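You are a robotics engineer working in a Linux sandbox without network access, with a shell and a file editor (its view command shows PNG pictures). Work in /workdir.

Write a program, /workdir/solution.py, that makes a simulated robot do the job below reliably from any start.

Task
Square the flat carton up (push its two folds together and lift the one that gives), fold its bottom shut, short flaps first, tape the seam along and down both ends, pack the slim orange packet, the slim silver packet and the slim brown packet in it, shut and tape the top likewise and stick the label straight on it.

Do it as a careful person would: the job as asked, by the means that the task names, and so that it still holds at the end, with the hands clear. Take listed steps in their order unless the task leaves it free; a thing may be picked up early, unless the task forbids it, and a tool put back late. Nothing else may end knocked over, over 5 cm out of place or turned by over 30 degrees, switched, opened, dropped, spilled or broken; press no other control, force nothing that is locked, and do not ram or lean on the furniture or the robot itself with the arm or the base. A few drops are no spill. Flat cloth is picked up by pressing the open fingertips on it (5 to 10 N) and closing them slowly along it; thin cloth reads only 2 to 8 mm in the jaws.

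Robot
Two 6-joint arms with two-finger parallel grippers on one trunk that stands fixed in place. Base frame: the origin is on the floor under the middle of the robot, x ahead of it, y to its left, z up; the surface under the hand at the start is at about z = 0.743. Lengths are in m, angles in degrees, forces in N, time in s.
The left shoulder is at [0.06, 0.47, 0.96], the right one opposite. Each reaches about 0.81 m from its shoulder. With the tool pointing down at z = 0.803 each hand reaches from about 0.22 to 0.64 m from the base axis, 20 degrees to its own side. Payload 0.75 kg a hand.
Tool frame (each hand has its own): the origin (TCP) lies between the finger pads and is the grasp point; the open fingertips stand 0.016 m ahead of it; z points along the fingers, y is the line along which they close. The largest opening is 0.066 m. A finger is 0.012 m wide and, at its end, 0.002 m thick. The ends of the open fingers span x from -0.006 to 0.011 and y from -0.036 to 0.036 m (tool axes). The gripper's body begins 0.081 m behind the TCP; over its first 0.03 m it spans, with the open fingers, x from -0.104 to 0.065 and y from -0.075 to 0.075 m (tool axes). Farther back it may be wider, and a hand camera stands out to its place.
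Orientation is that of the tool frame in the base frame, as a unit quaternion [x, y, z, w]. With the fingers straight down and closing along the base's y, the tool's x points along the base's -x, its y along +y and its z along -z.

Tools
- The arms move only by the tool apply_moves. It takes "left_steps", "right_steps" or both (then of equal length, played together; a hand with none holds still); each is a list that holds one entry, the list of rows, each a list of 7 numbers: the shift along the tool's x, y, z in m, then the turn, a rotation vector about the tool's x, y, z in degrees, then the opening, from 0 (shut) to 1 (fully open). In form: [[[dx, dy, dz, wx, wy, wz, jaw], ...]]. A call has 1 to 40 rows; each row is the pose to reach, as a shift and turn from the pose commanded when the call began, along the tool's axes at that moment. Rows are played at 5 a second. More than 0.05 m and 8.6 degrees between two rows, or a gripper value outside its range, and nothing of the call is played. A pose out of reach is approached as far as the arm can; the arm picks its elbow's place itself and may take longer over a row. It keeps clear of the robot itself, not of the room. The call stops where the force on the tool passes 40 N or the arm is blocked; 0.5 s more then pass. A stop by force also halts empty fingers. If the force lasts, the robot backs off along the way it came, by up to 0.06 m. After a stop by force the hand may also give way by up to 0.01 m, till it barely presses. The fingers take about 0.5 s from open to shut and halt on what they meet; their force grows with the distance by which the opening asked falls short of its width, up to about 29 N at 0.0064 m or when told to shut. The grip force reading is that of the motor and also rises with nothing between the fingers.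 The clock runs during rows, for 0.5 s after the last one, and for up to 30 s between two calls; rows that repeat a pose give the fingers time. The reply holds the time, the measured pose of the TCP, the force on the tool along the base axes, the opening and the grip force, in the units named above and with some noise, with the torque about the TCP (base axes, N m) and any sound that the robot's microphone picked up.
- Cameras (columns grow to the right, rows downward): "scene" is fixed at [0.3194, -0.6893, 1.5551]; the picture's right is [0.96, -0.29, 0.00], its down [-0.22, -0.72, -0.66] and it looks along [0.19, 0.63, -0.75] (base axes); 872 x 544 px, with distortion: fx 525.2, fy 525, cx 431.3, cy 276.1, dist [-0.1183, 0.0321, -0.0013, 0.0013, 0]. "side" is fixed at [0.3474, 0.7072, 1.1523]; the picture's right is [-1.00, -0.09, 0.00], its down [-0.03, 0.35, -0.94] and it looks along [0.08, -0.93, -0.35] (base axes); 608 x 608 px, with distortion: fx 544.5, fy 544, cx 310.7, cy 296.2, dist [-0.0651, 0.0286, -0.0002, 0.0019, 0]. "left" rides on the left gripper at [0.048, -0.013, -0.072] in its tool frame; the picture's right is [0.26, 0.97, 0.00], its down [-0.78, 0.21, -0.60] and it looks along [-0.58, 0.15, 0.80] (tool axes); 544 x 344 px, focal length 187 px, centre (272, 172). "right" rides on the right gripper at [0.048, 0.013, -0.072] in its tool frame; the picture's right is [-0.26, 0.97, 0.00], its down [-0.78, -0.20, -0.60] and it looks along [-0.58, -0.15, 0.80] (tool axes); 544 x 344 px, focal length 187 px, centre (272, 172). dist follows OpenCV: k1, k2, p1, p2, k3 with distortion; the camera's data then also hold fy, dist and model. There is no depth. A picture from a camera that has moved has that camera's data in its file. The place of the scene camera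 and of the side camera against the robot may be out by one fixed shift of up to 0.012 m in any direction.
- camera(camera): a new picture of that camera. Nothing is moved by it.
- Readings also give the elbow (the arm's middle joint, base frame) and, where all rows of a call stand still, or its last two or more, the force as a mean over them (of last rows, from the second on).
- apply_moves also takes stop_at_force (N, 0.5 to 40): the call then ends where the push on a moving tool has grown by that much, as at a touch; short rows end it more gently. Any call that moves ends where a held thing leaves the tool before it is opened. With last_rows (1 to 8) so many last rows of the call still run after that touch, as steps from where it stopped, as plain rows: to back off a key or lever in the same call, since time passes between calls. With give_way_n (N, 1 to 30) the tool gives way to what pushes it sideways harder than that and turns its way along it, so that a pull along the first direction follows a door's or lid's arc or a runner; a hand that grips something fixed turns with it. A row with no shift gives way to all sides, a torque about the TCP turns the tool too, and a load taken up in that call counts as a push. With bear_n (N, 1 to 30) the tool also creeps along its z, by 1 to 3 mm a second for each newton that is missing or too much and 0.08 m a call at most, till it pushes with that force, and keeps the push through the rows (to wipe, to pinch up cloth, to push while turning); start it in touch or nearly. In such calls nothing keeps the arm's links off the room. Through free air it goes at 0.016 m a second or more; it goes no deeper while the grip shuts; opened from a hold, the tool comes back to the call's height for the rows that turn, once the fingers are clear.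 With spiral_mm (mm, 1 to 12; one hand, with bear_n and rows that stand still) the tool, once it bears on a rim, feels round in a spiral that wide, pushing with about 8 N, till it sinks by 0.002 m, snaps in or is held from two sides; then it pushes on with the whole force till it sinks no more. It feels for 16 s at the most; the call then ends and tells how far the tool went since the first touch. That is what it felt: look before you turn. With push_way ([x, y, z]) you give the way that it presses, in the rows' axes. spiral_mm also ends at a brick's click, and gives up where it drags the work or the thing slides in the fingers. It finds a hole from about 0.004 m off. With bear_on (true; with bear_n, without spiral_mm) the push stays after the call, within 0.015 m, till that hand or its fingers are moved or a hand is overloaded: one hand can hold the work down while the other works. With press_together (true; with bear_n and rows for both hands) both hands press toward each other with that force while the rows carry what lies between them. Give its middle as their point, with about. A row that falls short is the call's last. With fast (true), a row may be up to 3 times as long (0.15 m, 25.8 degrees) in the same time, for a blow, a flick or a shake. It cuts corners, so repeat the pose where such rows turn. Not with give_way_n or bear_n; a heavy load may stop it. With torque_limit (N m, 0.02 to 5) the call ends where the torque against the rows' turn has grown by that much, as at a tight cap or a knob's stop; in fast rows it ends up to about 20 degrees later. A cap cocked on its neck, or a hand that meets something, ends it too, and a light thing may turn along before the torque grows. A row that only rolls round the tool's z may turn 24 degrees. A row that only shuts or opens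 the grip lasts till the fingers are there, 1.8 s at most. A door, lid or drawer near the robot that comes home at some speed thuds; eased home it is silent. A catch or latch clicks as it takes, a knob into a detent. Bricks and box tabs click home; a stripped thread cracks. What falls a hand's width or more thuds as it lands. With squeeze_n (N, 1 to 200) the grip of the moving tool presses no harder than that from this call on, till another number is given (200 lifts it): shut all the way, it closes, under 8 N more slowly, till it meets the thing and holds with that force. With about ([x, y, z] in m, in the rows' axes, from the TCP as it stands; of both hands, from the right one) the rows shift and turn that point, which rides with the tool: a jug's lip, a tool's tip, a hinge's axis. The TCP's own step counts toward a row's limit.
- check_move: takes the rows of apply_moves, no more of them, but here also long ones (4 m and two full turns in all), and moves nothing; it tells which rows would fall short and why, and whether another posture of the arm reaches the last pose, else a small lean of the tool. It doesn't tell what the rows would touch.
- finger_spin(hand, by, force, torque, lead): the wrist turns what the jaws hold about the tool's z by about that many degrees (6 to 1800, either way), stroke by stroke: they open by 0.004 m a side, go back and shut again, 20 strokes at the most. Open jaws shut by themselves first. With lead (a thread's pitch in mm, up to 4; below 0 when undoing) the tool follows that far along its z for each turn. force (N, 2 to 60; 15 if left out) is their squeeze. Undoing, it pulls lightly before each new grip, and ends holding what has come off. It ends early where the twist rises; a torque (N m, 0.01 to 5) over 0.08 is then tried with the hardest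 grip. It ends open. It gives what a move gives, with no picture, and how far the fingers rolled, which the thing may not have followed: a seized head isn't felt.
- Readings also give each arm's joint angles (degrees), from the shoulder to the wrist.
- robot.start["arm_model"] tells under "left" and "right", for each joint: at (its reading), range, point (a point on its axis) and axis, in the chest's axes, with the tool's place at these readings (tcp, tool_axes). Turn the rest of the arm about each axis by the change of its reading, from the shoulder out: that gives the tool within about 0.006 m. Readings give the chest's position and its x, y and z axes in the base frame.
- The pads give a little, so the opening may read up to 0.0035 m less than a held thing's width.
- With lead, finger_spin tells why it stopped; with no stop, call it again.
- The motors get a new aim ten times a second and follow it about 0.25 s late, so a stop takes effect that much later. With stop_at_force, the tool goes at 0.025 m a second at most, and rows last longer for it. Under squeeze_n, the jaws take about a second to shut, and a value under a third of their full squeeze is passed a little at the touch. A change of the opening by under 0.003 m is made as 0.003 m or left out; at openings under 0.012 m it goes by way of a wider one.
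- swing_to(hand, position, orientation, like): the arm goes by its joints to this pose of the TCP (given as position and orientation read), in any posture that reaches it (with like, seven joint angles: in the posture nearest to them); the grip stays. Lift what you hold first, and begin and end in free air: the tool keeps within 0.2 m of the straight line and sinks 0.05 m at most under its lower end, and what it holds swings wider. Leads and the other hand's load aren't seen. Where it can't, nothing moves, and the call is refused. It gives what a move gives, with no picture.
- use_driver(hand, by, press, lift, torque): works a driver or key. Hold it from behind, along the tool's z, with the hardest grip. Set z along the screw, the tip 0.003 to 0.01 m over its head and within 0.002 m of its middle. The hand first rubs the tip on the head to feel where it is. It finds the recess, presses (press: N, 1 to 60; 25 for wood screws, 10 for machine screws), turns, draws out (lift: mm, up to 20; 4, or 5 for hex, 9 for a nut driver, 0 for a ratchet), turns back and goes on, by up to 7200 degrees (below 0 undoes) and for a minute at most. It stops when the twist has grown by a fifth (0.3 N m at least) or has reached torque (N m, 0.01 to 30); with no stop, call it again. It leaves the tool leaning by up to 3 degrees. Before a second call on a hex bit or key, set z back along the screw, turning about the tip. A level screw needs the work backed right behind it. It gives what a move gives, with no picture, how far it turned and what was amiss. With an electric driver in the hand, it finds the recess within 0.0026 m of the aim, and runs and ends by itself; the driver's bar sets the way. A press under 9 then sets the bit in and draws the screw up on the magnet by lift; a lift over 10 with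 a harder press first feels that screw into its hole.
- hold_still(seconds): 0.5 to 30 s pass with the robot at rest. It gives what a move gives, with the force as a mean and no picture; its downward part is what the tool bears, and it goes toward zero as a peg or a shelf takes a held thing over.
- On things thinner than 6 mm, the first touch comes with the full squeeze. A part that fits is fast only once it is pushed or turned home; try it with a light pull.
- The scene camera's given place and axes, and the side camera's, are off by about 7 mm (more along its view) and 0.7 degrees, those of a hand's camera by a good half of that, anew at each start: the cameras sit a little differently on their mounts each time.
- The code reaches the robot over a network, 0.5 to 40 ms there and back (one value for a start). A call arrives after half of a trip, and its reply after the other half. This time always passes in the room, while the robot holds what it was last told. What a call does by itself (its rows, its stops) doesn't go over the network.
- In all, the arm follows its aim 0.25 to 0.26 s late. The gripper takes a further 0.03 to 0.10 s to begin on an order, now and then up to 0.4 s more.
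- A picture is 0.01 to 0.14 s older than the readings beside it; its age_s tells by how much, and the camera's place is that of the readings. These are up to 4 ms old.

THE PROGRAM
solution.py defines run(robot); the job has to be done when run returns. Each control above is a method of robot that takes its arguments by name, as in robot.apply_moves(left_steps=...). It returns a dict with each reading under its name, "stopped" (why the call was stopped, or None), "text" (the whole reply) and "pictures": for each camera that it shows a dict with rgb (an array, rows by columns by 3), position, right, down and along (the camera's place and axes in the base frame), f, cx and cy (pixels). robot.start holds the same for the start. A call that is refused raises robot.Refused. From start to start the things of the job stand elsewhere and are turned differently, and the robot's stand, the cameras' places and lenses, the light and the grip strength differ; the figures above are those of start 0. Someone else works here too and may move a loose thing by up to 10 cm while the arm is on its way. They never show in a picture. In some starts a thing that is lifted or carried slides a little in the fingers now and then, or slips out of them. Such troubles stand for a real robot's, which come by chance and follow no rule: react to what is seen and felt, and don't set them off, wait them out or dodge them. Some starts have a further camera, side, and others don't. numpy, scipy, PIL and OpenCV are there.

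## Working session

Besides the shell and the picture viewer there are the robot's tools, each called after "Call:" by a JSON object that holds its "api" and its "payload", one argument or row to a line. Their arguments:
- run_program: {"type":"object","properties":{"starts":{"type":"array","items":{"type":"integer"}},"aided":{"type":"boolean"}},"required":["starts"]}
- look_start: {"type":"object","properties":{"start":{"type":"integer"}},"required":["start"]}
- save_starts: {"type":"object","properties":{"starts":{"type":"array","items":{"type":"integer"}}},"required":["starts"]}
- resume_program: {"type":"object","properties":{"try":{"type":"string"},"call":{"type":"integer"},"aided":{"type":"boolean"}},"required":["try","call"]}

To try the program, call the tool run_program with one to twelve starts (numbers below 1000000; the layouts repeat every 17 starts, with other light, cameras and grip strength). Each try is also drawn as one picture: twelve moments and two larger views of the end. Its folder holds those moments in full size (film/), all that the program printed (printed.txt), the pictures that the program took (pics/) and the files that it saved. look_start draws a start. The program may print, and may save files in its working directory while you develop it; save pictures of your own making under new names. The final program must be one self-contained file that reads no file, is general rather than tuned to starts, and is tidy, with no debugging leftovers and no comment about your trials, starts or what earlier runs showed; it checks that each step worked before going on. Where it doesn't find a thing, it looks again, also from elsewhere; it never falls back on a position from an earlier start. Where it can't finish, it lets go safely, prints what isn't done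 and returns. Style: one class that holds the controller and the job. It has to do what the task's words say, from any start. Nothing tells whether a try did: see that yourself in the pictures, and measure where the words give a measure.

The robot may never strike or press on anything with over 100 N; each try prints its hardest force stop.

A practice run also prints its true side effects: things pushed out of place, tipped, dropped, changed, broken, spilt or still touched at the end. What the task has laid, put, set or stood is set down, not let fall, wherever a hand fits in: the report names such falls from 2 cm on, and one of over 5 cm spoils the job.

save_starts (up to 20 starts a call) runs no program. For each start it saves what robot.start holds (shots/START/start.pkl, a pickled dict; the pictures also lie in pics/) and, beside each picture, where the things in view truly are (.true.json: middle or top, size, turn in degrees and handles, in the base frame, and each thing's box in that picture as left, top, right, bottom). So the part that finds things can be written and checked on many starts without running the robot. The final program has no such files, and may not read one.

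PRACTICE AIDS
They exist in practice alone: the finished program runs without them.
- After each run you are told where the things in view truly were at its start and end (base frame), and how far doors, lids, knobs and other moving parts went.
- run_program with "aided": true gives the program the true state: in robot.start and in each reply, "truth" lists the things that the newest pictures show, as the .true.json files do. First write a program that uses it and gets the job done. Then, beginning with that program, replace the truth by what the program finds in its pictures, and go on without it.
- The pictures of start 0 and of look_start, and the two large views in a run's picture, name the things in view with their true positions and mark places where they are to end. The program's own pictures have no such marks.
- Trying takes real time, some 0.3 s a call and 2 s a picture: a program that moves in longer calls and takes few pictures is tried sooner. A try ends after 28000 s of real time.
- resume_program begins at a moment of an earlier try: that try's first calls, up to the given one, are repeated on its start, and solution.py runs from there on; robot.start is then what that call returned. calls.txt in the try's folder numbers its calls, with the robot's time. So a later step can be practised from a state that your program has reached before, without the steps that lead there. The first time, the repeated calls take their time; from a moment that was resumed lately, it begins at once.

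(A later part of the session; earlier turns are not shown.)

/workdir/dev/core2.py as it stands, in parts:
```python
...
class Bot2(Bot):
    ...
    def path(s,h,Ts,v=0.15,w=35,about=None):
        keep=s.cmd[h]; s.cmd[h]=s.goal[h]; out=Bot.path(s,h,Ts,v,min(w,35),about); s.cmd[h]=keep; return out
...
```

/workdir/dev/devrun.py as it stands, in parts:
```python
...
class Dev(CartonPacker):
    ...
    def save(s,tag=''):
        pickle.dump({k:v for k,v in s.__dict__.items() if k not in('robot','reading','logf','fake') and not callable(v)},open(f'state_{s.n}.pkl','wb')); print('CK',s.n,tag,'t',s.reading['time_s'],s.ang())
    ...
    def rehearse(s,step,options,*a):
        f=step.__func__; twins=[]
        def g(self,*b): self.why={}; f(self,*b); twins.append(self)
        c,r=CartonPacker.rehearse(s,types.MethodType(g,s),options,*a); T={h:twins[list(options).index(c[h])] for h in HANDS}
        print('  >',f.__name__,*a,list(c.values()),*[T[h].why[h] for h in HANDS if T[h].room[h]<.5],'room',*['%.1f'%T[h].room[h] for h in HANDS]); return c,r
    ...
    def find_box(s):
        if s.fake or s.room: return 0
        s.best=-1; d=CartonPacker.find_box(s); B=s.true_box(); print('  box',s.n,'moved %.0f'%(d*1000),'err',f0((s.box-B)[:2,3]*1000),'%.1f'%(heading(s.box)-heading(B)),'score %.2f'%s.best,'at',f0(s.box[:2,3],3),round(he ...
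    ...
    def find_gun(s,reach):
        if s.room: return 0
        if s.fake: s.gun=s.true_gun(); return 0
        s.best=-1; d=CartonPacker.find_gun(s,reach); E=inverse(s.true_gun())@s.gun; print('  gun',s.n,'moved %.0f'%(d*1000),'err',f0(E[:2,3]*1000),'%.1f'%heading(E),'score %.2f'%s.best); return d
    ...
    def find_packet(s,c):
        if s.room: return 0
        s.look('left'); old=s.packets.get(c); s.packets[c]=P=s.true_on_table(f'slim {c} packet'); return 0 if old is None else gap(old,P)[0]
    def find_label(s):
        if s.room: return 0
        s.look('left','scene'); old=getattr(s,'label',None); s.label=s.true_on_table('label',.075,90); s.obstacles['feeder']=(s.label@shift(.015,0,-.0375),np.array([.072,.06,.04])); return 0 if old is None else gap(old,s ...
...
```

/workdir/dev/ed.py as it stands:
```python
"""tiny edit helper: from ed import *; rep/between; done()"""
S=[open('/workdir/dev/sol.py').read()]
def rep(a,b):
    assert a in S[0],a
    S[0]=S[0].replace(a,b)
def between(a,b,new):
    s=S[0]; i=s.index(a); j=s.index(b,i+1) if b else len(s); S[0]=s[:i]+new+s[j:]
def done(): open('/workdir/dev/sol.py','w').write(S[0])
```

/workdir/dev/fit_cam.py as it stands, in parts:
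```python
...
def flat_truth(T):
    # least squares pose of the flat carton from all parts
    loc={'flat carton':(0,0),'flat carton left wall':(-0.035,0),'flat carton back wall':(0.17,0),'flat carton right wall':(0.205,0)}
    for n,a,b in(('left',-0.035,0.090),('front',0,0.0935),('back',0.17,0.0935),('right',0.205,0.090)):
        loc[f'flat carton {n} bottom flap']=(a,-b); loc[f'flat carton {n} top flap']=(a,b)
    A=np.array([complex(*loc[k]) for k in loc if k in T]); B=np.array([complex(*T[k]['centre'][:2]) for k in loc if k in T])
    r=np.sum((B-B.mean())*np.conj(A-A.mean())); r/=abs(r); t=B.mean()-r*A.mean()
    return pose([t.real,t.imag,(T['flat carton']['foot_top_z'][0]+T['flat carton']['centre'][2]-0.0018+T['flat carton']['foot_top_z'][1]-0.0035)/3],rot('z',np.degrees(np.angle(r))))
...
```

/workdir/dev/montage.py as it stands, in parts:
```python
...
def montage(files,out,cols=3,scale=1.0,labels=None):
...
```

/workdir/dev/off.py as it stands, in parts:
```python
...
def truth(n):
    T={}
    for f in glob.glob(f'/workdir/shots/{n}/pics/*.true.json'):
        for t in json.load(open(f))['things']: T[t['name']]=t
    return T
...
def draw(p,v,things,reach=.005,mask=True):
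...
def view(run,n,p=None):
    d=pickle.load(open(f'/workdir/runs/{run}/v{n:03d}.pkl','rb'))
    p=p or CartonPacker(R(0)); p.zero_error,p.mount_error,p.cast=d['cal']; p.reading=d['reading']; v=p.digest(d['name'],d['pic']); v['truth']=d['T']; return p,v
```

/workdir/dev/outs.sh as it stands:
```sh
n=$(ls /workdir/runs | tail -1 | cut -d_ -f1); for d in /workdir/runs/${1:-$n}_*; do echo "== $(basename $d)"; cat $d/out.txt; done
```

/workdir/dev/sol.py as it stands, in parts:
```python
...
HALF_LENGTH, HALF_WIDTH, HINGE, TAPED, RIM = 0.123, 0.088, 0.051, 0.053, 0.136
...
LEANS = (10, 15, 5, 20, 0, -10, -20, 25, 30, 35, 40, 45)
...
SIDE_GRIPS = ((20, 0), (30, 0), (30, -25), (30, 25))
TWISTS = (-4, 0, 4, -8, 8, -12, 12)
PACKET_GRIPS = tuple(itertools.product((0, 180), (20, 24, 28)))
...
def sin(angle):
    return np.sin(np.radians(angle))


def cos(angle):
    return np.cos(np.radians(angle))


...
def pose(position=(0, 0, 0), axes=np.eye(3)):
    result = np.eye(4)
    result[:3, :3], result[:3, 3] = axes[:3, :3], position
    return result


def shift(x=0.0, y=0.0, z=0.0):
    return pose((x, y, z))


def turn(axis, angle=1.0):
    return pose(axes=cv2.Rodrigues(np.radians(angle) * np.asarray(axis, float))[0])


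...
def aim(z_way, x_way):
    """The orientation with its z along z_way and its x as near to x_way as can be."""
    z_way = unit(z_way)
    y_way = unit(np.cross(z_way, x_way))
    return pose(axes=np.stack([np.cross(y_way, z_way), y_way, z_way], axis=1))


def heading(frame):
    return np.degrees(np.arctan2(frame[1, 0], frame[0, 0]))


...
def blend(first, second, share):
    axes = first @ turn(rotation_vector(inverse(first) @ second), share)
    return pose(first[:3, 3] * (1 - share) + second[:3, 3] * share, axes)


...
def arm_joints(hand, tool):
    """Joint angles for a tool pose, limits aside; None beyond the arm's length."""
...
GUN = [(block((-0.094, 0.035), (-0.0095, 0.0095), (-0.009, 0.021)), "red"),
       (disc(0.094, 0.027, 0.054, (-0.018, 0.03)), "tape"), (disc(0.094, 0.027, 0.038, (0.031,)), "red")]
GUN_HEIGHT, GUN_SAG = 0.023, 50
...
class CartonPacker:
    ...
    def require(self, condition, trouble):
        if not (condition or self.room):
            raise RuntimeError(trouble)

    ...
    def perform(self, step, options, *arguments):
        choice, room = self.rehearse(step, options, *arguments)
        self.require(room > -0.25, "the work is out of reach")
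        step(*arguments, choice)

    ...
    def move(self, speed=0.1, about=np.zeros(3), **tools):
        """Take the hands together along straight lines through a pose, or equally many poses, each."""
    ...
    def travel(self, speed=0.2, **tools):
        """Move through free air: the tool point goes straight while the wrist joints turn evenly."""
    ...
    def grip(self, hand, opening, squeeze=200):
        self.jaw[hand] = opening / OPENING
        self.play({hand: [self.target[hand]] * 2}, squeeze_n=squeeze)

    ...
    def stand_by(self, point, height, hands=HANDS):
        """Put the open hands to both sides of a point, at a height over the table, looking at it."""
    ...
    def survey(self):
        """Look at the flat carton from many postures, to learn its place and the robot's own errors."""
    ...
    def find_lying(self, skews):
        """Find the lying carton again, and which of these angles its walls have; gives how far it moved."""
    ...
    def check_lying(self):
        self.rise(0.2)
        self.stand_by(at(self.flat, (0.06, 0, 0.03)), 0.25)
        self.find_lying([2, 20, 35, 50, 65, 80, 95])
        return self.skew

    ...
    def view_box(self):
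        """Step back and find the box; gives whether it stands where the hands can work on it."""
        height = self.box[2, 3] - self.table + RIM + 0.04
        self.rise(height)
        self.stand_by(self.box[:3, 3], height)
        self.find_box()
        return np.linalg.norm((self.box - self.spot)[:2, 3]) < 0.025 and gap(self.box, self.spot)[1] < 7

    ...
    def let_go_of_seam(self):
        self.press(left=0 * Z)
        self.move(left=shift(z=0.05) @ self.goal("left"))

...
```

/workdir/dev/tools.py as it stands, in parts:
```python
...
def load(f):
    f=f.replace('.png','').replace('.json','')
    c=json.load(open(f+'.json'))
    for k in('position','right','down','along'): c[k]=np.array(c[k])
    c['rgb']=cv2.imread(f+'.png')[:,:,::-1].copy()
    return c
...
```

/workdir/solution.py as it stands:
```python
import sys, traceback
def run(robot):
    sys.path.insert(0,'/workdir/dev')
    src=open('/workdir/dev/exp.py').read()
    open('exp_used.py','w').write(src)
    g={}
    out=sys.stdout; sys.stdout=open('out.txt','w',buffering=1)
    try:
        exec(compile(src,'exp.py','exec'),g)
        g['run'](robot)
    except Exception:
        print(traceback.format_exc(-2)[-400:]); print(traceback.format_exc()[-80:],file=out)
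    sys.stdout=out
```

Call:
{"api": "resume_program", "payload": {
  "try": "044_start0",
  "call": 113,
  "aided": true
}}

```text
start 0: the program ran to its end; ended at 220 s after 23 calls; force stops 0; side effects: parcel left is still touched; parcel left bottom is still touched; parcel right bottom is still touched; picture: runs/045_start0/film.png
truly, at the start (base frame, m): flat carton middle [0.492, -0.134, 0.744], turned -95.0 degrees; slim orange packet middle [0.389, 0.081, 0.754], turned -105.0 degrees; flat carton inside top [0.447, -0.13, 0.831], turned -95.0 degrees; slim silver packet middle [0.479, 0.113, 0.754], turned -95.0 degrees; slim brown packet middle [0.564, 0.106, 0.754], turned -97.0 degrees; label middle [0.655, 0.112, 0.818], turned -95.0 degrees; flat carton left bottom flap middle [0.405, -0.091, 0.751], turned to 0.0 degrees (shut 90.0, open 0.0); flat carton front bottom flap middle [0.398, -0.125, 0.744], turned to 0.0 degrees (shut 90.0, open 0.0); flat carton back bottom flap middle [0.383, -0.295, 0.754], turned to 0.0 degrees (shut 90.0, open 0.0); flat carton left wall middle [0.495, -0.099, 0.751], turned to 2.0 degrees (shut 90.0, open 0.0); flat carton right bottom flap middle [0.383, -0.33, 0.747], turned to -0.0 degrees (shut 90.0, open 0.0); flat carton back wall middle [0.476, -0.303, 0.754], turned to 178.0 degrees (shut 90.0, open 0.0); flat carton left top flap middle [0.584, -0.107, 0.751], turned to 0.0 degrees (shut 90.0, open 0.0); flat carton right wall middle [0.473, -0.338, 0.747], turned to 2.0 degrees (shut 90.0, open 0.0); flat carton front top flap middle [0.585, -0.142, 0.744], turned to 0.0 degrees (shut 90.0, open 0.0); flat carton back top flap middle [0.57, -0.312, 0.754], turned to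 0.0 degrees (shut 90.0, open 0.0)
truly, at the end (base frame, m): flat carton middle [0.398, -0.084, 0.893], turned -61.0 degrees; slim orange packet middle [0.389, 0.081, 0.754], turned -105.0 degrees; flat carton inside top [0.476, -0.044, 0.936], turned -61.0 degrees; slim silver packet middle [0.479, 0.113, 0.754], turned -95.0 degrees; slim brown packet middle [0.564, 0.106, 0.754], turned -97.0 degrees; label middle [0.655, 0.112, 0.818], turned -95.0 degrees; flat carton left wall middle [0.427, 0.027, 0.897], turned to 63.1 degrees (shut 90.0, open 0.0); flat carton left bottom flap middle [0.43, 0.022, 0.987], turned to -0.0 degrees (shut 90.0, open 0.0); flat carton right bottom flap middle [0.546, -0.191, 0.972], turned to 0.1 degrees (shut 90.0, open 0.0); flat carton right wall middle [0.542, -0.187, 0.882], turned to 63.1 degrees (shut 90.0, open 0.0); flat carton left top flap middle [0.423, 0.031, 0.807], turned to -0.1 degrees (shut 90.0, open 0.0); flat carton front bottom flap middle [0.402, -0.088, 0.986], turned to 1.3 degrees (shut 90.0, open 0.0); flat carton right top flap middle [0.538, -0.183, 0.792], turned to -0.0 degrees (shut 90.0, open 0.0); flat carton back wall middle [0.571, -0.076, 0.886], turned to 116.9 degrees (shut 90.0, open 0.0); flat carton back bottom flap middle [0.574, -0.081, 0.98], turned to -0.0 degrees (shut 90.0, open 0.0); flat carton front top flap middle [0.394, -0.079, 0.799], turned to 0.3 degrees (shut 90.0, open 0.0)
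truly, parts that move: flat carton left bottom flap turns from 90 (shut) to 0 (open) degrees: 0 at the start, 0 to 0 on the way, -0 at the end; flat carton front bottom flap turns from 90 (shut) to 0 (open) degrees: 0 at the start, 0 to 1.3 on the way, 1.3 at the end; flat carton back bottom flap turns from 90 (shut) to 0 (open) degrees: 0 at the start, 0 to 0 on the way, -0 at the end; flat carton left wall turns from 90 (shut) to 0 (open) degrees: 2 at the start, 2 to 135 on the way, 63.1 at the end; flat carton right bottom flap turns from 90 (shut) to 0 (open) degrees: -0 at the start, -0 to 0.1 on the way, 0.1 at the end; flat carton back wall turns from 90 (shut) to 0 (open) degrees: 178 at the start, 45 to 178 on the way, 116.9 at the end; flat carton left top flap turns from 90 (shut) to 0 (open) degrees: 0 at the start, -0.1 to 0 on the way, -0.1 at the end; flat carton right wall turns from 90 (shut) to 0 (open) degrees: 2 at the start, 2 to 135 on the way, 63.1 at the end
    raise RuntimeError(trouble)
RuntimeError: the carton slipped from the hands
```

```bash
cd /workdir/dev; sh outs.sh | grep -v -E "^  File|~~~|^    "
```

```text
== 045_start0
  > stand_up [(0, 270), (0, 270)] room 1.0 1.0
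  lying 117 err 9,3,-0 0.1 skew 86 score 0.62
l e 0,1,-6 rot 0.4,0.3,-0.2 F 6,4,-5 tip-wall 0,2,40 r e 0,0,-1 rot -0.0,0.1,-0.2 F 2,-7,-2 tip-wall 1,-2,38 c 0.486,-0.187,0.751 y-93 t2 w88 b0,-0,1,0
l e -1,0,-5 rot 0.4,0.2,-0.3 F 5,1,-4 tip-wall -0,0,41 r e -0,0,-1 rot 0.0,0.1,-0.1 F 2,-6,-2 tip-wall 0,-1,38 c 0.486,-0.187,0.761 y-93 t2 w88 b0,-0,1,0
l e -1,0,-7 rot 0.4,0.2,-0.4 F 6,3,-4 tip-wall -0,0,41 r e -1,0,-0 rot 0.1,0.2,-0.1 F 2,-8,-4 tip-wall -0,-1,37 c 0.486,-0.187,0.771 y-93 t2 w87 b0,-0,1,0
l e -1,0,-5 rot 0.3,0.2,-0.3 F 6,2,-2 tip-wall -0,0,42 r e -1,1,1 rot 0.0,0.1,-0.2 F 2,-6,-2 tip-wall 1,-1,37 c 0.485,-0.187,0.782 y-93 t2 w87 b0,-0,1,0
l e -1,0,-6 rot 0.3,0.2,-0.4 F 6,4,-4 tip-wall -0,-0,41 r e -1,0,1 rot 0.1,0.2,-0.1 F 2,-8,-2 tip-wall 1,-1,37 c 0.486,-0.187,0.792 y-93 t2 w87 b0,-0,1,0
l e 0,1,-7 rot 0.5,0.1,-0.3 F 6,1,-4 tip-wall 0,0,41 r e -1,1,0 rot 0.2,0.3,-0.1 F 3,-5,-2 tip-wall 1,-1,37 c 0.486,-0.187,0.801 y-93 t3 w87 b0,-0,1,0
l e -0,0,-6 rot 0.4,0.3,0.0 F 4,1,-3 tip-wall 0,0,42 r e -1,1,-0 rot 0.2,0.3,-0.0 F 4,-5,-2 tip-wall 1,-2,37 c 0.486,-0.187,0.811 y-93 t3 w87 b0,-0,1,0
l e -0,0,-8 rot 0.4,0.5,0.0 F 5,0,-3 tip-wall -0,0,40 r e -1,1,0 rot 0.2,0.2,0.1 F 3,-6,-3 tip-wall 0,-2,37 c 0.485,-0.186,0.821 y-93 t3 w87 b0,-0,1,0
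l e -3,-2,-6 rot 0.3,-0.0,-0.6 F 5,2,-3 tip-wall 7,-0,41 r e -1,-2,0 rot 0.1,-0.0,-0.2 F 2,-6,-3 tip-wall 8,-1,37 c 0.456,-0.175,0.821 y-92 t11 w87 b0,-0,1,
l e -2,-1,-5 rot 0.4,0.1,-0.2 F 5,3,-2 tip-wall 16,0,38 r e -0,-1,-1 rot 0.2,0.1,-0.3 F 3,-6,-2 tip-wall 15,-2,35 c 0.429,-0.161,0.827 y-91 t22 w88 b0,-0,1,
l e -2,-1,-5 rot 0.3,0.1,-0.2 F 4,3,-2 tip-wall 23,0,33 r e 0,-2,-1 rot 0.2,0.2,-0.2 F 3,-7,-3 tip-wall 22,-2,31 c 0.404,-0.148,0.836 y-91 t34 w88 b0,-0,1,
l e -2,-2,-4 rot 0.4,-0.1,-0.1 F 3,3,-2 tip-wall 29,0,29 r e 1,-3,-1 rot 0.0,0.0,-0.5 F 3,-7,-2 tip-wall 28,-3,27 c 0.381,-0.135,0.850 y-90 t45 w88 b0,-0,1,
l e -2,-2,-4 rot 0.2,-0.2,-0.2 F 3,3,-4 tip-wall 34,1,22 r e 0,-3,-2 rot -0.2,0.1,-0.5 F 2,-6,-2 tip-wall 32,-3,21 c 0.362,-0.122,0.867 y-90 t56 w88 b0,-0,1,
l e -2,-1,-3 rot 0.2,-0.3,-0.1 F 3,5,-2 tip-wall 39,2,17 r e 2,-3,-1 rot 0.2,-0.1,-0.6 F -1,-7,-2 tip-wall 36,-3,14 c 0.347,-0.108,0.887 y-89 t67 w88 b0,-0,1,
l e -2,-1,-3 rot 0.1,0.0,-0.2 F 3,4,-2 tip-wall 41,2,8 r e 3,-4,-1 rot -0.3,0.0,-0.6 F -0,-6,-2 tip-wall 38,-4,10 c 0.336,-0.095,0.908 y-88 t78 w87 b0,-0,1,
l e -11,-12,1 rot -0.1,-0.1,-1.6 F -1,-0,-2 tip-wall 18,2,38 r e -4,9,1 rot -0.0,-0.2,1.0 F -2,-2,0 tip-wall -89,-9,53 c 0.398,-0.084,0.893 y-61 t91 w63 b-0,0,1,
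Traceback (most recent call last):
RuntimeError: the carton slipped from the hands
```

```bash
cd /workdir/dev; ls ../runs/045_start0/film; cat montage.py | head -20; tail -5 ../runs/045_start0/log.txt | cut -c1-250; python montage.py ../v/m.png 2 1 $(ls ../runs/045_start0/film/* | tail -4)
```

```text
00_0s.png
01_13s.png
02_39s.png
03_59s.png
04_77s.png
05_93s.png
06_120s.png
07_134s.png
08_162s.png
09_187s.png
10_203s.png
11_220s.png
import sys,cv2,numpy as np
def montage(files,out,cols=3,scale=1.0,labels=None):
    ims=[cv2.imread(f) if isinstance(f,str) else f for f in files]
    h=max(i.shape[0] for i in ims);w=max(i.shape[1] for i in ims)
    rows=(len(ims)+cols-1)//cols
    M=np.zeros((rows*h,cols*w,3),np.uint8)
    for k,i in enumerate(ims):
        M[k//cols*h:k//cols*h+i.shape[0],k%cols*w:k%cols*w+i.shape[1]]=i
    M=cv2.resize(M,None,fx=scale,fy=scale,interpolation=cv2.INTER_AREA if scale<1 else cv2.INTER_CUBIC)
    for k,f in enumerate(files):
        t=labels[k] if labels else ('/'.join(f.split('/')[-3:]) if isinstance(f,str) else str(k))
        cv2.putText(M,t,(int(k%cols*w*scale)+4,int(k//cols*h*scale)+14),0,0.45,(0,255,255),1)
    cv2.imwrite(out,M)
if __name__=='__main__':
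    montage(sys.argv[4:],sys.argv[1],int(sys.argv[2]),float(sys.argv[3]))
132 carry:798 move | l e -2,-2,-4 F 3,3,-2 w66 | r e 1,-3,-1 F 3,-7,-2 w66 | c 0.381,-0.135,0.850 y-90 t45 w88 b0,-0,1,0 t0,-0,0,0
133 carry:798 move | l e -2,-2,-4 F 3,3,-4 w66 | r e 0,-3,-2 F 2,-6,-2 w66 | c 0.362,-0.122,0.867 y-90 t56 w88 b0,-0,1,0 t0,-0,0,0
134 carry:798 move | l e -2,-1,-3 F 3,5,-2 w66 | r e 2,-3,-1 F -1,-7,-2 w66 | c 0.347,-0.108,0.887 y-89 t67 w88 b0,-0,1,0 t0,-0,0,0
135 carry:798 move | l e -2,-1,-3 F 3,4,-2 w66 | r e 3,-4,-1 F -0,-6,-2 w66 | c 0.336,-0.095,0.908 y-88 t78 w87 b0,-0,1,0 t0,-0,0,0
136 carry:798 move | l e -11,-12,1 F -1,-0,-2 w66 | r e -4,9,1 F -2,-2,0 w66 | c 0.398,-0.084,0.893 y-61 t91 w63 b-0,0,1,-0 t-0,-0,0,0
```

View /workdir/v/m.png

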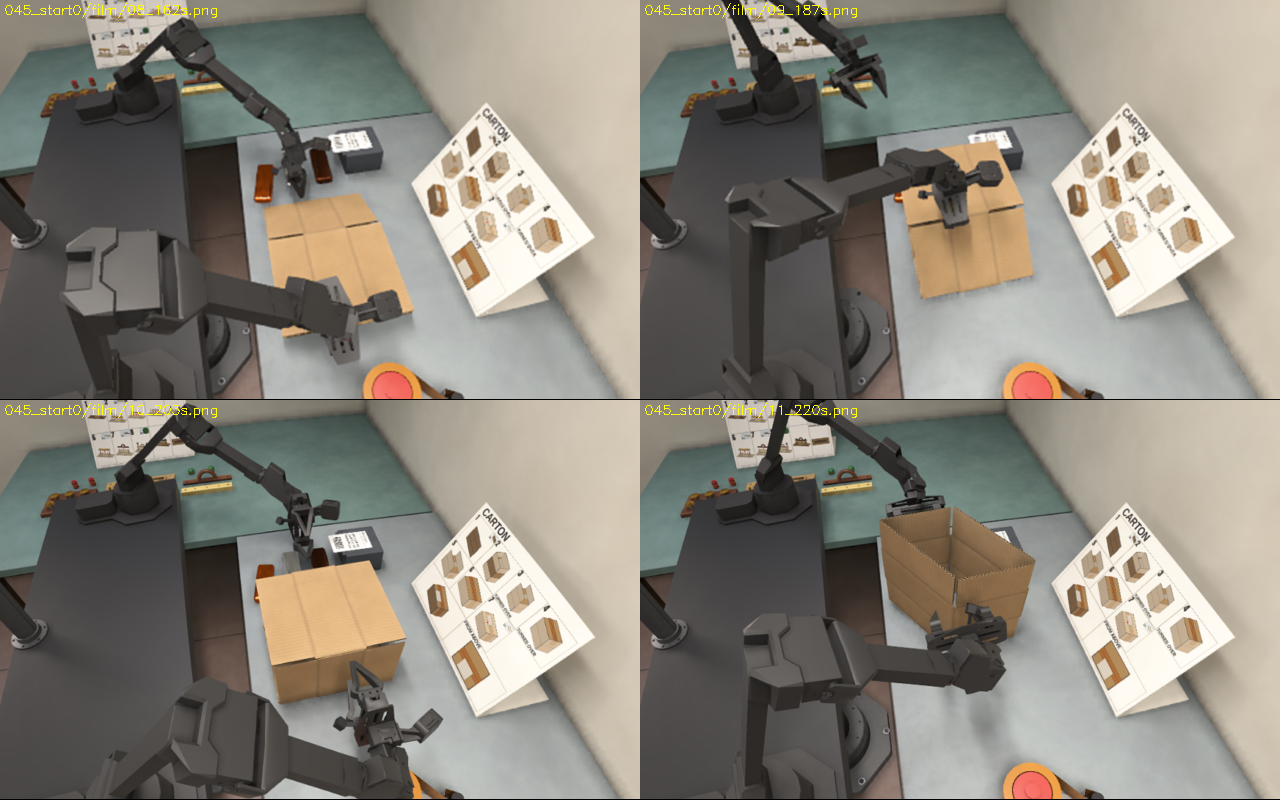

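```bash
cd /workdir/dev; cp sol.py sol_045.py; cat > /tmp/e.py <<'EOF'
import sys; sys.path.insert(0,'/workdir/dev')
from ed import *
between('    def stand_up','    def turn_over','')
between('    def place_box','    # ------------------------------------------------------------ the flaps','''    def lead_by_flap(self, frames, find, grip):
        """Pinch a long flap with the right hand, lead the carton through some frames and let it go."""
        lean, spin, along = grip["right"]

        def pinch(frame, out):
            return frame @ pose((along, 0.0015 - HALF_WIDTH, RIM - 0.012 + out),
                                aim((sin(lean), 0, -cos(lean)), X) @ turn(Z, spin))

        self.jaw["right"] = 0.7
        self.travel(right=shift(z=0.04) @ pinch(frames[0], 0.04))
        self.require(find() < 0.015, "the carton was moved")
        self.move(right=[pinch(frames[0], 0.04), pinch(frames[0], 0)])
        self.grip("right", 0, 20)
        self.move(right=[pinch(frame, 0) for frame in frames])
        self.box = frames[-1]
        self.grip("right", 0.045)
        self.move(right=pinch(self.box, 0.06))

    def to_spot(self, frame):
        there = pose((*self.spot[:2, 3], frame[2, 3]), self.spot)
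        return [frame, *(shift(z=0.002) @ blend(frame, there, share) for share in np.linspace(0, 1, 16)), there]

    def stand_up(self, grip):
        """Tip the lying carton onto its far end and slide it round to the work spot, bottom up."""
        lying = self.flat @ pose((0.173 * cos(self.skew), 0, HALF_WIDTH), aim(-Y, -X))
        standing = pose((self.spot[0, 3], lying[1, 3], self.table + RIM), aim(Z, lying[:3, 0]))
        frames = [blend(lying, standing, angle / 90) for angle in range(0, 90, 6)]
        for frame in frames[1:]:
            frame[2, 3] = self.table + np.abs(frame[2, 1:3]) @ (HALF_WIDTH, RIM) + 0.008
        self.lead_by_flap(frames + self.to_spot(standing), lambda: self.find_lying([self.skew]), grip)

    def place_box(self, grip):
        self.lead_by_flap(self.to_spot(self.box), self.find_box, grip)

''')
between('END_GRIPS','SIDE_GRIPS','FLAP_GRIPS = tuple(itertools.product((15, 0, 30, -15, -30), (0, 180), (0, -0.05)))\n')
done()
EOF
python /tmp/e.py
cat > exp.py <<'EOF'
from devrun import *
def run(robot):
    p=Dev(robot)
    if p.fake:
        from fit_cam import flat_truth
        p.flat=flat_truth(p.T); p.sight_flat=lambda:(p.flat,[]); p.adjust=lambda *a:(p.flat,1); p.look=lambda *a:[]; p.cast={}; p.offset=np.zeros(3)
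    p.survey(); p.skew=86; p.flat=p.flat@shift(.047); p.check_lying()
    p.perform(p.stand_up,FLAP_GRIPS); p.view_box(); p.save()
EOF
ROOM=2 OMP_NUM_THREADS=1 python dry.py 2>&1 | tail -22
```

```text
0 | ok | 142 | stand_up [(15, 0, 0), (15, 180, 0)] room 1.0 1.0
1 | the work is out of reach['perform:394', 'require:376'] | 111 | stand_up [(15, 0, 0), (15, 180, -0.05)] r@825 jump room 1.0 -2.0
2 | the work is out of reach['perform:394', 'require:376'] | 106 | stand_up [(15, 0, 0), (15, 180, -0.05)] r@825 jump room 1.0 -1.8
3 | ok | 153 | stand_up [(15, 0, 0), (15, 180, 0)] room 1.0 1.0
4 | the work is out of reach['perform:394', 'require:376'] | 118 | stand_up [(15, 0, 0), (15, 0, 0)] r@825 far room 1.0 -99.0
5 | ok | 143 | stand_up [(15, 0, 0), (15, 180, 0)] room 1.0 0.8 | stand_up:841/lead_by_flap:825 right jump
6 | ok | 130 | stand_up [(15, 0, 0), (15, 180, 0)] r@823 obst room 1.0 0.2
7 | ok | 137 | stand_up [(15, 0, 0), (15, 180, 0)] r@823 obst room 1.0 -0.0
8 | ok | 139 | stand_up [(15, 0, 0), (15, 180, 0)] room 1.0 1.0
9 | ok | 136 | stand_up [(15, 0, 0), (15, 180, -0.05)] r@825 jump room 1.0 0.3 | stand_up:841/lead_by_flap:825 right jump
10 | the work is out of reach['perform:394', 'require:376'] | 110 | stand_up [(15, 0, 0), (30, 180, -0.05)] r@825 jump room 1.0 -0.9
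11 | ok | 135 | stand_up [(15, 0, 0), (15, 180, 0)] r@823 obst room 1.0 -0.0
12 | the work is out of reach['perform:394', 'require:376'] | 108 | stand_up [(15, 0, 0), (15, 0, 0)] r@825 far room 1.0 -99.0
13 | ok | 148 | stand_up [(15, 0, 0), (15, 180, 0)] r@825 q3 room 1.0 0.1 | stand_up:841/lead_by_flap:825 right jump
14 | the work is out of reach['perform:394', 'require:376'] | 110 | stand_up [(15, 0, 0), (15, 0, 0)] r@825 far room 1.0 -99.0
15 | ok | 132 | stand_up [(15, 0, 0), (15, 180, 0)] r@823 obst room 1.0 0.0
16 | ok | 148 | stand_up [(15, 0, 0), (15, 180, 0)] room 1.0 1.0

stand_up r rail-plate 841 - 6:2 7:0 11:0 15:0
lead_by_flap r rail-plate 824 - 6:2 7:0 11:0
```

```bash
cd /workdir/dev; cat > /tmp/k.py <<'EOF'
import sys; sys.path.insert(0,'/workdir/dev')
from off import *
for n in range(17):
    T=truth(n); F=flat_truth(T); L=T['label']
    print(n,'flat %.3f %.3f %.3f yaw %.0f'%(*F[:3,3],heading(F)),'| label %.2f %.2f %.0f'%(*L['centre'][:2],L['yaw']+90),*['| %s %.2f %.2f %.0f'%(c[0],*T[f'slim {c} packet']['centre'][:2],T[f'slim {c} packet']['yaw']) for c in('orange','silver','brown')])
for n in (1,4,10):
    F=flat_truth(truth(n))@shift(.047); tb=F[2,3]
    lying=F@pose((0.01,0,HALF_WIDTH),aim(-Y,-X)); st=pose((.42,lying[1,3],tb+RIM),aim(Z,lying[:3,0])); sp=pose((.42,-.08,tb+RIM),turn(Z,-25))
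    fr=[blend(lying,st,a/90) for a in range(0,90,15)]
    for f in fr[1:]: f[2,3]=tb+np.abs(f[2,1:3])@(HALF_WIDTH,RIM)+.008
    fr+=[blend(st,sp,s) for s in np.linspace(0,1,6)]
    print(n)
    for f in fr:
        q=arm_joints('right',f@pose((-.05,-.0865,.124),aim((sin(15),0,-cos(15)),X)@turn(Z,180))); print('  ',None if q is None else q.round())
EOF
python /tmp/k.py
```

```text
0 flat 0.492 -0.134 0.743 yaw -95 | label 0.66 0.11 -5 | o 0.39 0.08 -105 | s 0.48 0.11 -95 | b 0.56 0.11 -97
1 flat 0.483 -0.062 0.733 yaw -71 | label 0.61 0.26 -11 | o 0.34 0.15 -77 | s 0.42 0.22 -80 | b 0.51 0.23 -79
2 flat 0.384 -0.075 0.734 yaw -68 | label 0.63 0.23 -28 | o 0.34 0.14 -22 | s 0.35 0.30 84 | b 0.49 0.18 74
3 flat 0.499 -0.101 0.745 yaw -105 | label 0.64 0.15 -4 | o 0.36 0.14 -88 | s 0.44 0.21 -87 | b 0.55 0.16 -91
4 flat 0.454 -0.016 0.745 yaw -66 | label 0.66 0.26 12 | o 0.35 0.20 -87 | s 0.43 0.22 -98 | b 0.55 0.30 82
5 flat 0.457 -0.124 0.743 yaw -85 | label 0.61 0.12 -5 | o 0.35 0.22 -79 | s 0.44 0.18 -96 | b 0.53 0.21 -84
6 flat 0.418 -0.152 0.733 yaw -90 | label 0.56 0.13 -3 | o 0.30 0.12 -91 | s 0.39 0.12 -93 | b 0.47 0.12 -95
7 flat 0.422 -0.000 0.730 yaw -101 | label 0.56 0.21 -17 | o 0.27 0.30 94 | s 0.36 0.26 89 | b 0.45 0.23 -87
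8 flat 0.487 -0.068 0.739 yaw -92 | label 0.69 0.17 -32 | o 0.38 0.26 113 | s 0.48 0.18 -93 | b 0.55 0.15 -89
9 flat 0.421 -0.060 0.741 yaw -77 | label 0.55 0.21 7 | o 0.27 0.18 -89 | s 0.36 0.15 -100 | b 0.44 0.21 -85
10 flat 0.413 0.000 0.745 yaw -82 | label 0.59 0.28 21 | o 0.30 0.31 91 | s 0.41 0.24 -92 | b 0.49 0.25 -85
11 flat 0.347 -0.110 0.730 yaw -88 | label 0.59 0.18 -16 | o 0.29 0.18 66 | s 0.39 0.12 -99 | b 0.48 0.12 -94
12 flat 0.340 0.001 0.744 yaw -61 | label 0.54 0.27 -3 | o 0.27 0.25 -81 | s 0.34 0.26 -82 | b 0.44 0.25 -92
13 flat 0.467 -0.079 0.737 yaw -75 | label 0.63 0.18 34 | o 0.31 0.20 -93 | s 0.40 0.14 -92 | b 0.49 0.21 -88
14 flat 0.472 0.228 0.731 yaw -53 | label 0.44 0.47 42 | o 0.23 0.32 -48 | s 0.31 0.37 126 | b 0.37 0.42 -49
15 flat 0.436 -0.034 0.731 yaw -89 | label 0.63 0.20 -18 | o 0.34 0.34 85 | s 0.41 0.25 -99 | b 0.50 0.27 -106
16 flat 0.492 -0.123 0.735 yaw -95 | label 0.66 0.12 -5 | o 0.40 0.13 -93 | s 0.48 0.12 -95 | b 0.56 0.22 84
1
   [  42.   26.  145. -172.   81.   89.]
   [  41.    1.  140. -169.   37.   87.]
   [ 39.  -5. 125. -94.   2.  14.]
   [ 36.  -1. 105.   5.  29. -82.]
   [ 34.  10.  84.   9.  53. -82.]
   [ 32.  26.  61.  11.  76. -80.]
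   [ 31.  48.  29.  15. 100. -75.]
   [ 30.  29.  62.  12.  80. -53.]
   [ 32.  17.  81.   6.  68. -25.]
   [39.  9. 92. -3. 64. 11.]
   [ 48.   8.  94. -12.  68.  50.]
   [ 57.  13.  86. -15.  78.  85.]
4
   [  46.   24.  143. -173.   76.   88.]
   [  45.    1.  136. -170.   33.   87.]
   [ 43.  -3. 119. -27.   3. -54.]
   [ 41.   3.  98.   6.  32. -84.]
   [ 39.  16.  74.   9.  58. -82.]
   [ 37.  36.  41.  11.  85. -79.]
   None
   [ 34.  38.  45.  12.  88. -52.]
   [ 35.  21.  72.   6.  73. -25.]
   [40. 12. 87. -3. 67. 10.]
   [ 49.   9.  91. -11.  70.  49.]
   [ 57.  13.  85. -15.  80.  84.]
10
   [  77.   26.  136. -124.   80.   75.]
   [  71.    4.  132. -113.   51.   53.]
   [ 63.  -2. 119. -77.  33.  13.]
   [ 54.   1. 101. -30.  38. -33.]
   [ 46.  12.  80.  -6.  56. -54.]
   [ 40.  27.  55.   5.  77. -60.]
   None
   [ 35.  30.  58.   9.  80. -39.]
   [ 37.  18.  77.   3.  70. -12.]
   [43. 11. 88. -5. 67. 20.]
   [ 50.   9.  90. -12.  71.  54.]
   [ 57.  13.  85. -15.  80.  84.]
```

```bash
cd /workdir/dev; cat > /tmp/e.py <<'EOF'
import sys; sys.path.insert(0,'/workdir/dev')
from ed import *
between('        standing = pose((self.spot[0, 3], lying','        self.lead_by_flap(frames + ','''        standing = pose((self.spot[0, 3], min(lying[1, 3], -0.12), self.table + RIM), turn(Z, 40))
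        frames = [blend(lying, standing, share) for share in np.linspace(0, 1, 15)]
        for frame in frames:
            frame[2, 3] = self.table + np.abs(frame[2, :3]) @ (HALF_LENGTH, HALF_WIDTH, RIM) + 0.008
        frames[:2] = [lying @ shift(0, -HALF_WIDTH, RIM) @ turn(X, 10) @ shift(0, HALF_WIDTH, -RIM)]
''')
done()
EOF
python /tmp/e.py; ROOM=2 OMP_NUM_THREADS=1 python dry.py 2>&1 | tail -22
```

```text
0 | ok | 140 | stand_up [(15, 0, 0), (15, 180, 0)] room 1.0 1.0
1 | ok | 140 | stand_up [(15, 0, 0), (0, 180, 0)] room 1.0 1.0
2 | ok | 135 | stand_up [(15, 0, 0), (15, 180, 0)] room 1.0 1.0
3 | ok | 151 | stand_up [(15, 0, 0), (15, 180, 0)] room 1.0 1.0
4 | ok | 147 | stand_up [(15, 0, 0), (0, 180, 0)] room 1.0 1.0
5 | ok | 140 | stand_up [(15, 0, 0), (15, 180, 0)] room 1.0 1.0
6 | ok | 127 | stand_up [(15, 0, 0), (15, 180, 0)] room 1.0 1.0
7 | ok | 136 | stand_up [(15, 0, 0), (15, 180, 0)] room 1.0 0.9
8 | ok | 137 | stand_up [(15, 0, 0), (15, 180, 0)] room 1.0 1.0
9 | ok | 133 | stand_up [(15, 0, 0), (15, 180, 0)] room 1.0 1.0
10 | ok | 138 | stand_up [(15, 0, 0), (15, 180, 0)] room 1.0 1.0
11 | ok | 132 | stand_up [(15, 0, 0), (15, 180, 0)] room 1.0 0.6
12 | ok | 136 | stand_up [(15, 0, 0), (15, 180, 0)] room 1.0 1.0
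13 | ok | 145 | stand_up [(15, 0, 0), (15, 180, 0)] room 1.0 1.0
14 | ok | 139 | stand_up [(15, 0, 0), (0, 180, 0)] room 1.0 1.0
15 | ok | 130 | stand_up [(15, 0, 0), (15, 180, 0)] room 1.0 1.0
16 | ok | 146 | stand_up [(15, 0, 0), (15, 180, 0)] room 1.0 1.0
```

```bash
cd /workdir/dev; cat > seq.py <<'EOF'
from devrun import *
def stages(p):
    def survey():
        if p.fake:
            from fit_cam import flat_truth
            p.flat=flat_truth(p.T); p.sight_flat=lambda:(p.flat,[]); p.adjust=lambda *a:(p.flat,1); p.look=lambda *a:[]; p.cast={}; p.offset=np.zeros(3)
        p.survey(); p.travel(left=pose((.42,.24,p.table+.28),aim(-Z,-X))); p.find_label(); p.gun=pose((.45,-.45,p.table+GUN_HEIGHT),turn(Z,10)); p.packets={}
    def opn():
        for p.tries in range(4):
            p.perform(p.open_up,LEANS)
            if p.fake or p.check_lying()>15: break
        if p.fake: p.check_lying(); p.skew=26
    def square():
        p.perform(p.square_up,LEANS); p.check_lying()
        if p.fake: p.skew=86; p.flat=p.flat@shift(.047)
    def stand(): p.perform(p.stand_up,FLAP_GRIPS); p.view_box()
    def short(): p.perform(p.fold_short_flaps,(0,5,10,-5,15)); p.view_box()
    def long(): p.perform(p.fold_long_flaps,(0,10,-10,20)); p.stand_by(p.box[:3,3],.28,['right']); p.find_box()
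    def gun(): p.travel(right=pose((.42,-.42,p.table+.28),aim(-Z,-X))); p.find_gun(.25); p.perform(p.take_gun,TWISTS)
    def tape(): p.perform(p.tape_seam,(12,16,20,24)); p.perform(p.put_gun_back,TWISTS); p.let_go_of_seam(); p.view_box()
    def over():
        p.perform(p.turn_over,SIDE_GRIPS)
        if not p.view_box(): p.perform(p.place_box,FLAP_GRIPS); p.view_box()
    def pack(c,side):
        p.travel(left=pose((.38,.24,p.table+.28),aim(-Z,-X))); p.find_packet(c)
        if p.rehearse(p.pack,PACKET_GRIPS,c)[1]<.2:
            p.perform(p.rake,(25,35,15),c)
            if p.fake: p.T[f'slim {c} packet']['centre'][:2]=p.packets[c][:2,3]
            p.travel(left=pose((.38,.24,p.table+.28),aim(-Z,-X))); p.find_packet(c)
        p.perform(p.pack,PACKET_GRIPS,c); p.view_box()
        if side: p.perform(p.shove,(0,180),side); p.view_box()
    def label(): p.travel(left=pose((.42,.24,p.table+.28),aim(-Z,-X))); p.find_label(); p.perform(p.stick_label,(20,25,30)); p.view_box()
    return dict(survey=survey,open=opn,square=square,stand=stand,short=short,long=long,gun=gun,tape=tape,over=over,orange=lambda:pack('orange',1),silver=lambda:pack('silver',-1),brown=lambda:pack('brown',0),short2=short,long2=long,gun2=gun,tape2=tape,label=label)
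def go(robot,state=None,first='survey',last='label',p=None):
    p=p or Dev(robot,state); S=stages(p); K=list(S)
    for k in K[K.index(first):K.index(last)+1]: S[k](); p.save(k)
    return p
EOF
cat > exp.py <<'EOF'
from seq import *
def run(robot): go(robot,state=('044_start0',113),first='stand')
EOF
sed -i "s/print(traceback.format_exc(-2)\[-400:\])/print('EXC',[f'{f.name}:{f.lineno}' for f in traceback.extract_tb(sys.exc_info()[2])][2:],traceback.format_exc().splitlines()[-1][:200])/" ../solution.py; cat ../solution.py | tail -3
```

```text
    except Exception:
        print('EXC',[f'{f.name}:{f.lineno}' for f in traceback.extract_tb(sys.exc_info()[2])][2:],traceback.format_exc().splitlines()[-1][:200]); print(traceback.format_exc()[-80:],file=out)
    sys.stdout=out
```

Call:
{"api": "resume_program", "payload": {
  "try": "044_start0",
  "call": 113,
  "aided": true
}}

```text
start 0: the program ran to its end; ended at 302 s after 59 calls; force stops 0; side effects: parcel back bottom is still touched; parcel front bottom is still touched; picture: runs/046_start0/film.png
truly, at the start (base frame, m): flat carton middle [0.492, -0.134, 0.744], turned -95.0 degrees; slim orange packet middle [0.389, 0.081, 0.754], turned -105.0 degrees; flat carton inside top [0.447, -0.13, 0.831], turned -95.0 degrees; slim silver packet middle [0.479, 0.113, 0.754], turned -95.0 degrees; slim brown packet middle [0.564, 0.106, 0.754], turned -97.0 degrees; label middle [0.655, 0.112, 0.818], turned -95.0 degrees; flat carton left bottom flap middle [0.405, -0.091, 0.751], turned to 0.0 degrees (shut 90.0, open 0.0); flat carton front bottom flap middle [0.398, -0.125, 0.744], turned to 0.0 degrees (shut 90.0, open 0.0); flat carton back bottom flap middle [0.383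, -0.295, 0.754], turned to 0.0 degrees (shut 90.0, open 0.0); flat carton left wall middle [0.495, -0.099, 0.751], turned to 2.0 degrees (shut 90.0, open 0.0); flat carton right bottom flap middle [0.383, -0.33, 0.747], turned to -0.0 degrees (shut 90.0, open 0.0); flat carton back wall middle [0.476, -0.303, 0.754], turned to 178.0 degrees (shut 90.0, open 0.0); flat carton left top flap middle [0.584, -0.107, 0.751], turned to 0.0 degrees (shut 90.0, open 0.0); flat carton right wall middle [0.473, -0.338, 0.747], turned to 2.0 degrees (shut 90.0, open 0.0); flat carton front top flap middle [0.585, -0.142, 0.744], turned to 0.0 degrees (shut 90.0, open 0.0); flat carton back top flap middle [0.57, -0.312, 0.754], turned to 0.0 degrees (shut 90.0, open 0.0)
truly, at the end (base frame, m): flat carton middle [0.455, -0.021, 0.879], turned 152.0 degrees; slim orange packet middle [0.395, 0.096, 0.754], turned -110.0 degrees; flat carton inside top [0.415, -0.098, 0.924], turned 152.0 degrees; slim silver packet middle [0.479, 0.113, 0.754], turned -95.0 degrees; slim brown packet middle [0.564, 0.106, 0.754], turned -97.0 degrees; label middle [0.655, 0.112, 0.818], turned -95.0 degrees; flat carton right bottom flap middle [0.347, -0.062, 0.925], turned to 91.5 degrees (shut 90.0, open 0.0); flat carton front bottom flap middle [0.435, -0.06, 0.93], turned to 90.3 degrees (shut 90.0, open 0.0); flat carton back bottom flap middle [0.397, -0.139, 0.929], turned to 90.4 degrees (shut 90.0, open 0.0); flat carton right wall middle [0.308, -0.043, 0.879], turned to 91.1 degrees (shut 90.0, open 0.0); flat carton back wall middle [0.377, -0.177, 0.879], turned to 88.9 degrees (shut 90.0, open 0.0); flat carton left bottom flap middle [0.485, -0.136, 0.923], turned to 93.2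 degrees (shut 90.0, open 0.0); red tape gun middle [0.467, -0.564, 0.772], turned 5.0 degrees; flat carton right top flap middle [0.308, -0.042, 0.789], turned to -0.0 degrees (shut 90.0, open 0.0); flat carton left wall middle [0.524, -0.156, 0.879], turned to 91.1 degrees (shut 90.0, open 0.0); flat carton front top flap middle [0.455, -0.021, 0.785], turned to -0.1 degrees (shut 90.0, open 0.0)
truly, parts that move: flat carton left bottom flap turns from 90 (shut) to 0 (open) degrees: 0 at the start, 0 to 153.3 on the way, 93.2 at the end; flat carton front bottom flap turns from 90 (shut) to 0 (open) degrees: 0 at the start, -9 to 90.3 on the way, 90.3 at the end; flat carton back bottom flap turns from 90 (shut) to 0 (open) degrees: 0 at the start, -16 to 90.4 on the way, 90.4 at the end; flat carton left wall turns from 90 (shut) to 0 (open) degrees: 2 at the start, 2 to 91.6 on the way, 91.1 at the end; flat carton right bottom flap turns from 90 (shut) to 0 (open) degrees: -0 at the start, -0 to 148.3 on the way, 91.5 at the end; flat carton back wall turns from 90 (shut) to 0 (open) degrees: 178 at the start, 88.4 to 178 on the way, 88.9 at the end; flat carton left top flap turns from 90 (shut) to 0 (open) degrees: 0 at the start, 0 to 0 on the way, 0 at the end; flat carton right wall turns from 90 (shut) to 0 (open) degrees: 2 at the start, 2 to 91.6 on the way, 91.1 at the end
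quire
    raise RuntimeError(trouble)
RuntimeError: the tape gun isn't in sight
```

```bash
cd /workdir/dev; sh outs.sh
```

```text
== 046_start0
  > stand_up [(15, 0, 0), (15, 180, 0)] room 1.0 1.0
  lying 117 err 9,2,-0 0.1 skew 86 score 0.70
  box 128 moved 5 err -1,3 -1.9 score 0.65 at 0.429,-0.084 -26
CK 128 stand t 230.0 c 0.457,-0.009,0.879 y156 t90 w89 b0,-0,1,-0 t0,-0,1,0
  > fold_short_flaps [0, 0] room 1.0 1.0
  box 132 moved 4 err -2,-1 -0.3 score 0.43 at 0.428,-0.087 -24
  box 147 moved 4 err -3,3 -2.5 score 0.37 at 0.424,-0.087 -25
CK 147 short t 262.5 c 0.452,-0.012,0.879 y157 t90 w88 b93,90,-1,-4 t0,-0,1,2
  > fold_long_flaps [0, 0] room 1.0 1.0
  box 151 moved 2 err -2,1 -1.2 score 0.36 at 0.425,-0.089 -24
  box 166 moved 7 err 3,-0 1.5 score 0.63 at 0.425,-0.096 -27
CK 166 long t 289.3 c 0.455,-0.021,0.879 y152 t90 w91 b93,92,90,90 t0,-0,-0,4
  gun 169 moved 139 err 2,-1 0.3 score 0.42
  > take_gun [-4, -12] room 1.0 0.7
EXC ['go:36', 'gun:19', 'perform:395', 'take_gun:947', 'find_gun:76', 'find_gun:922', 'require:97', 'require:376'] RuntimeError: the tape gun isn't in sight
```

```bash
cd /workdir/dev; grep -n "find_gun" ../runs/046_start0/log.txt; cat > /tmp/g.py <<'EOF'
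import sys; sys.path.insert(0,'/workdir/dev')
from off import *
st=pickle.load(open('/workdir/runs/046_start0/state_166.pkl','rb')); ims=[]
for n in (168,169,171,172):
    p,v=view('046_start0',n); t=v['truth']['red tape gun']; G=pose([*np.add(t['centre'],st['offset'])[:2],st['table']+.023],turn(Z,t['yaw']))@shift(-.058,-.018)
    im=draw(p,v,[(GUN,G)]); 
    if v['name']=='scene': im=im[200:544,200:744]
    ims.append(im)
montage(ims,'/workdir/v/m.png',2,1.3)
EOF
python /tmp/g.py
```

```text
55:168 find_gun:920 look right
56:169 find_gun:920 look scene
58:171 find_gun:920 look right
59:172 find_gun:920 look scene
```

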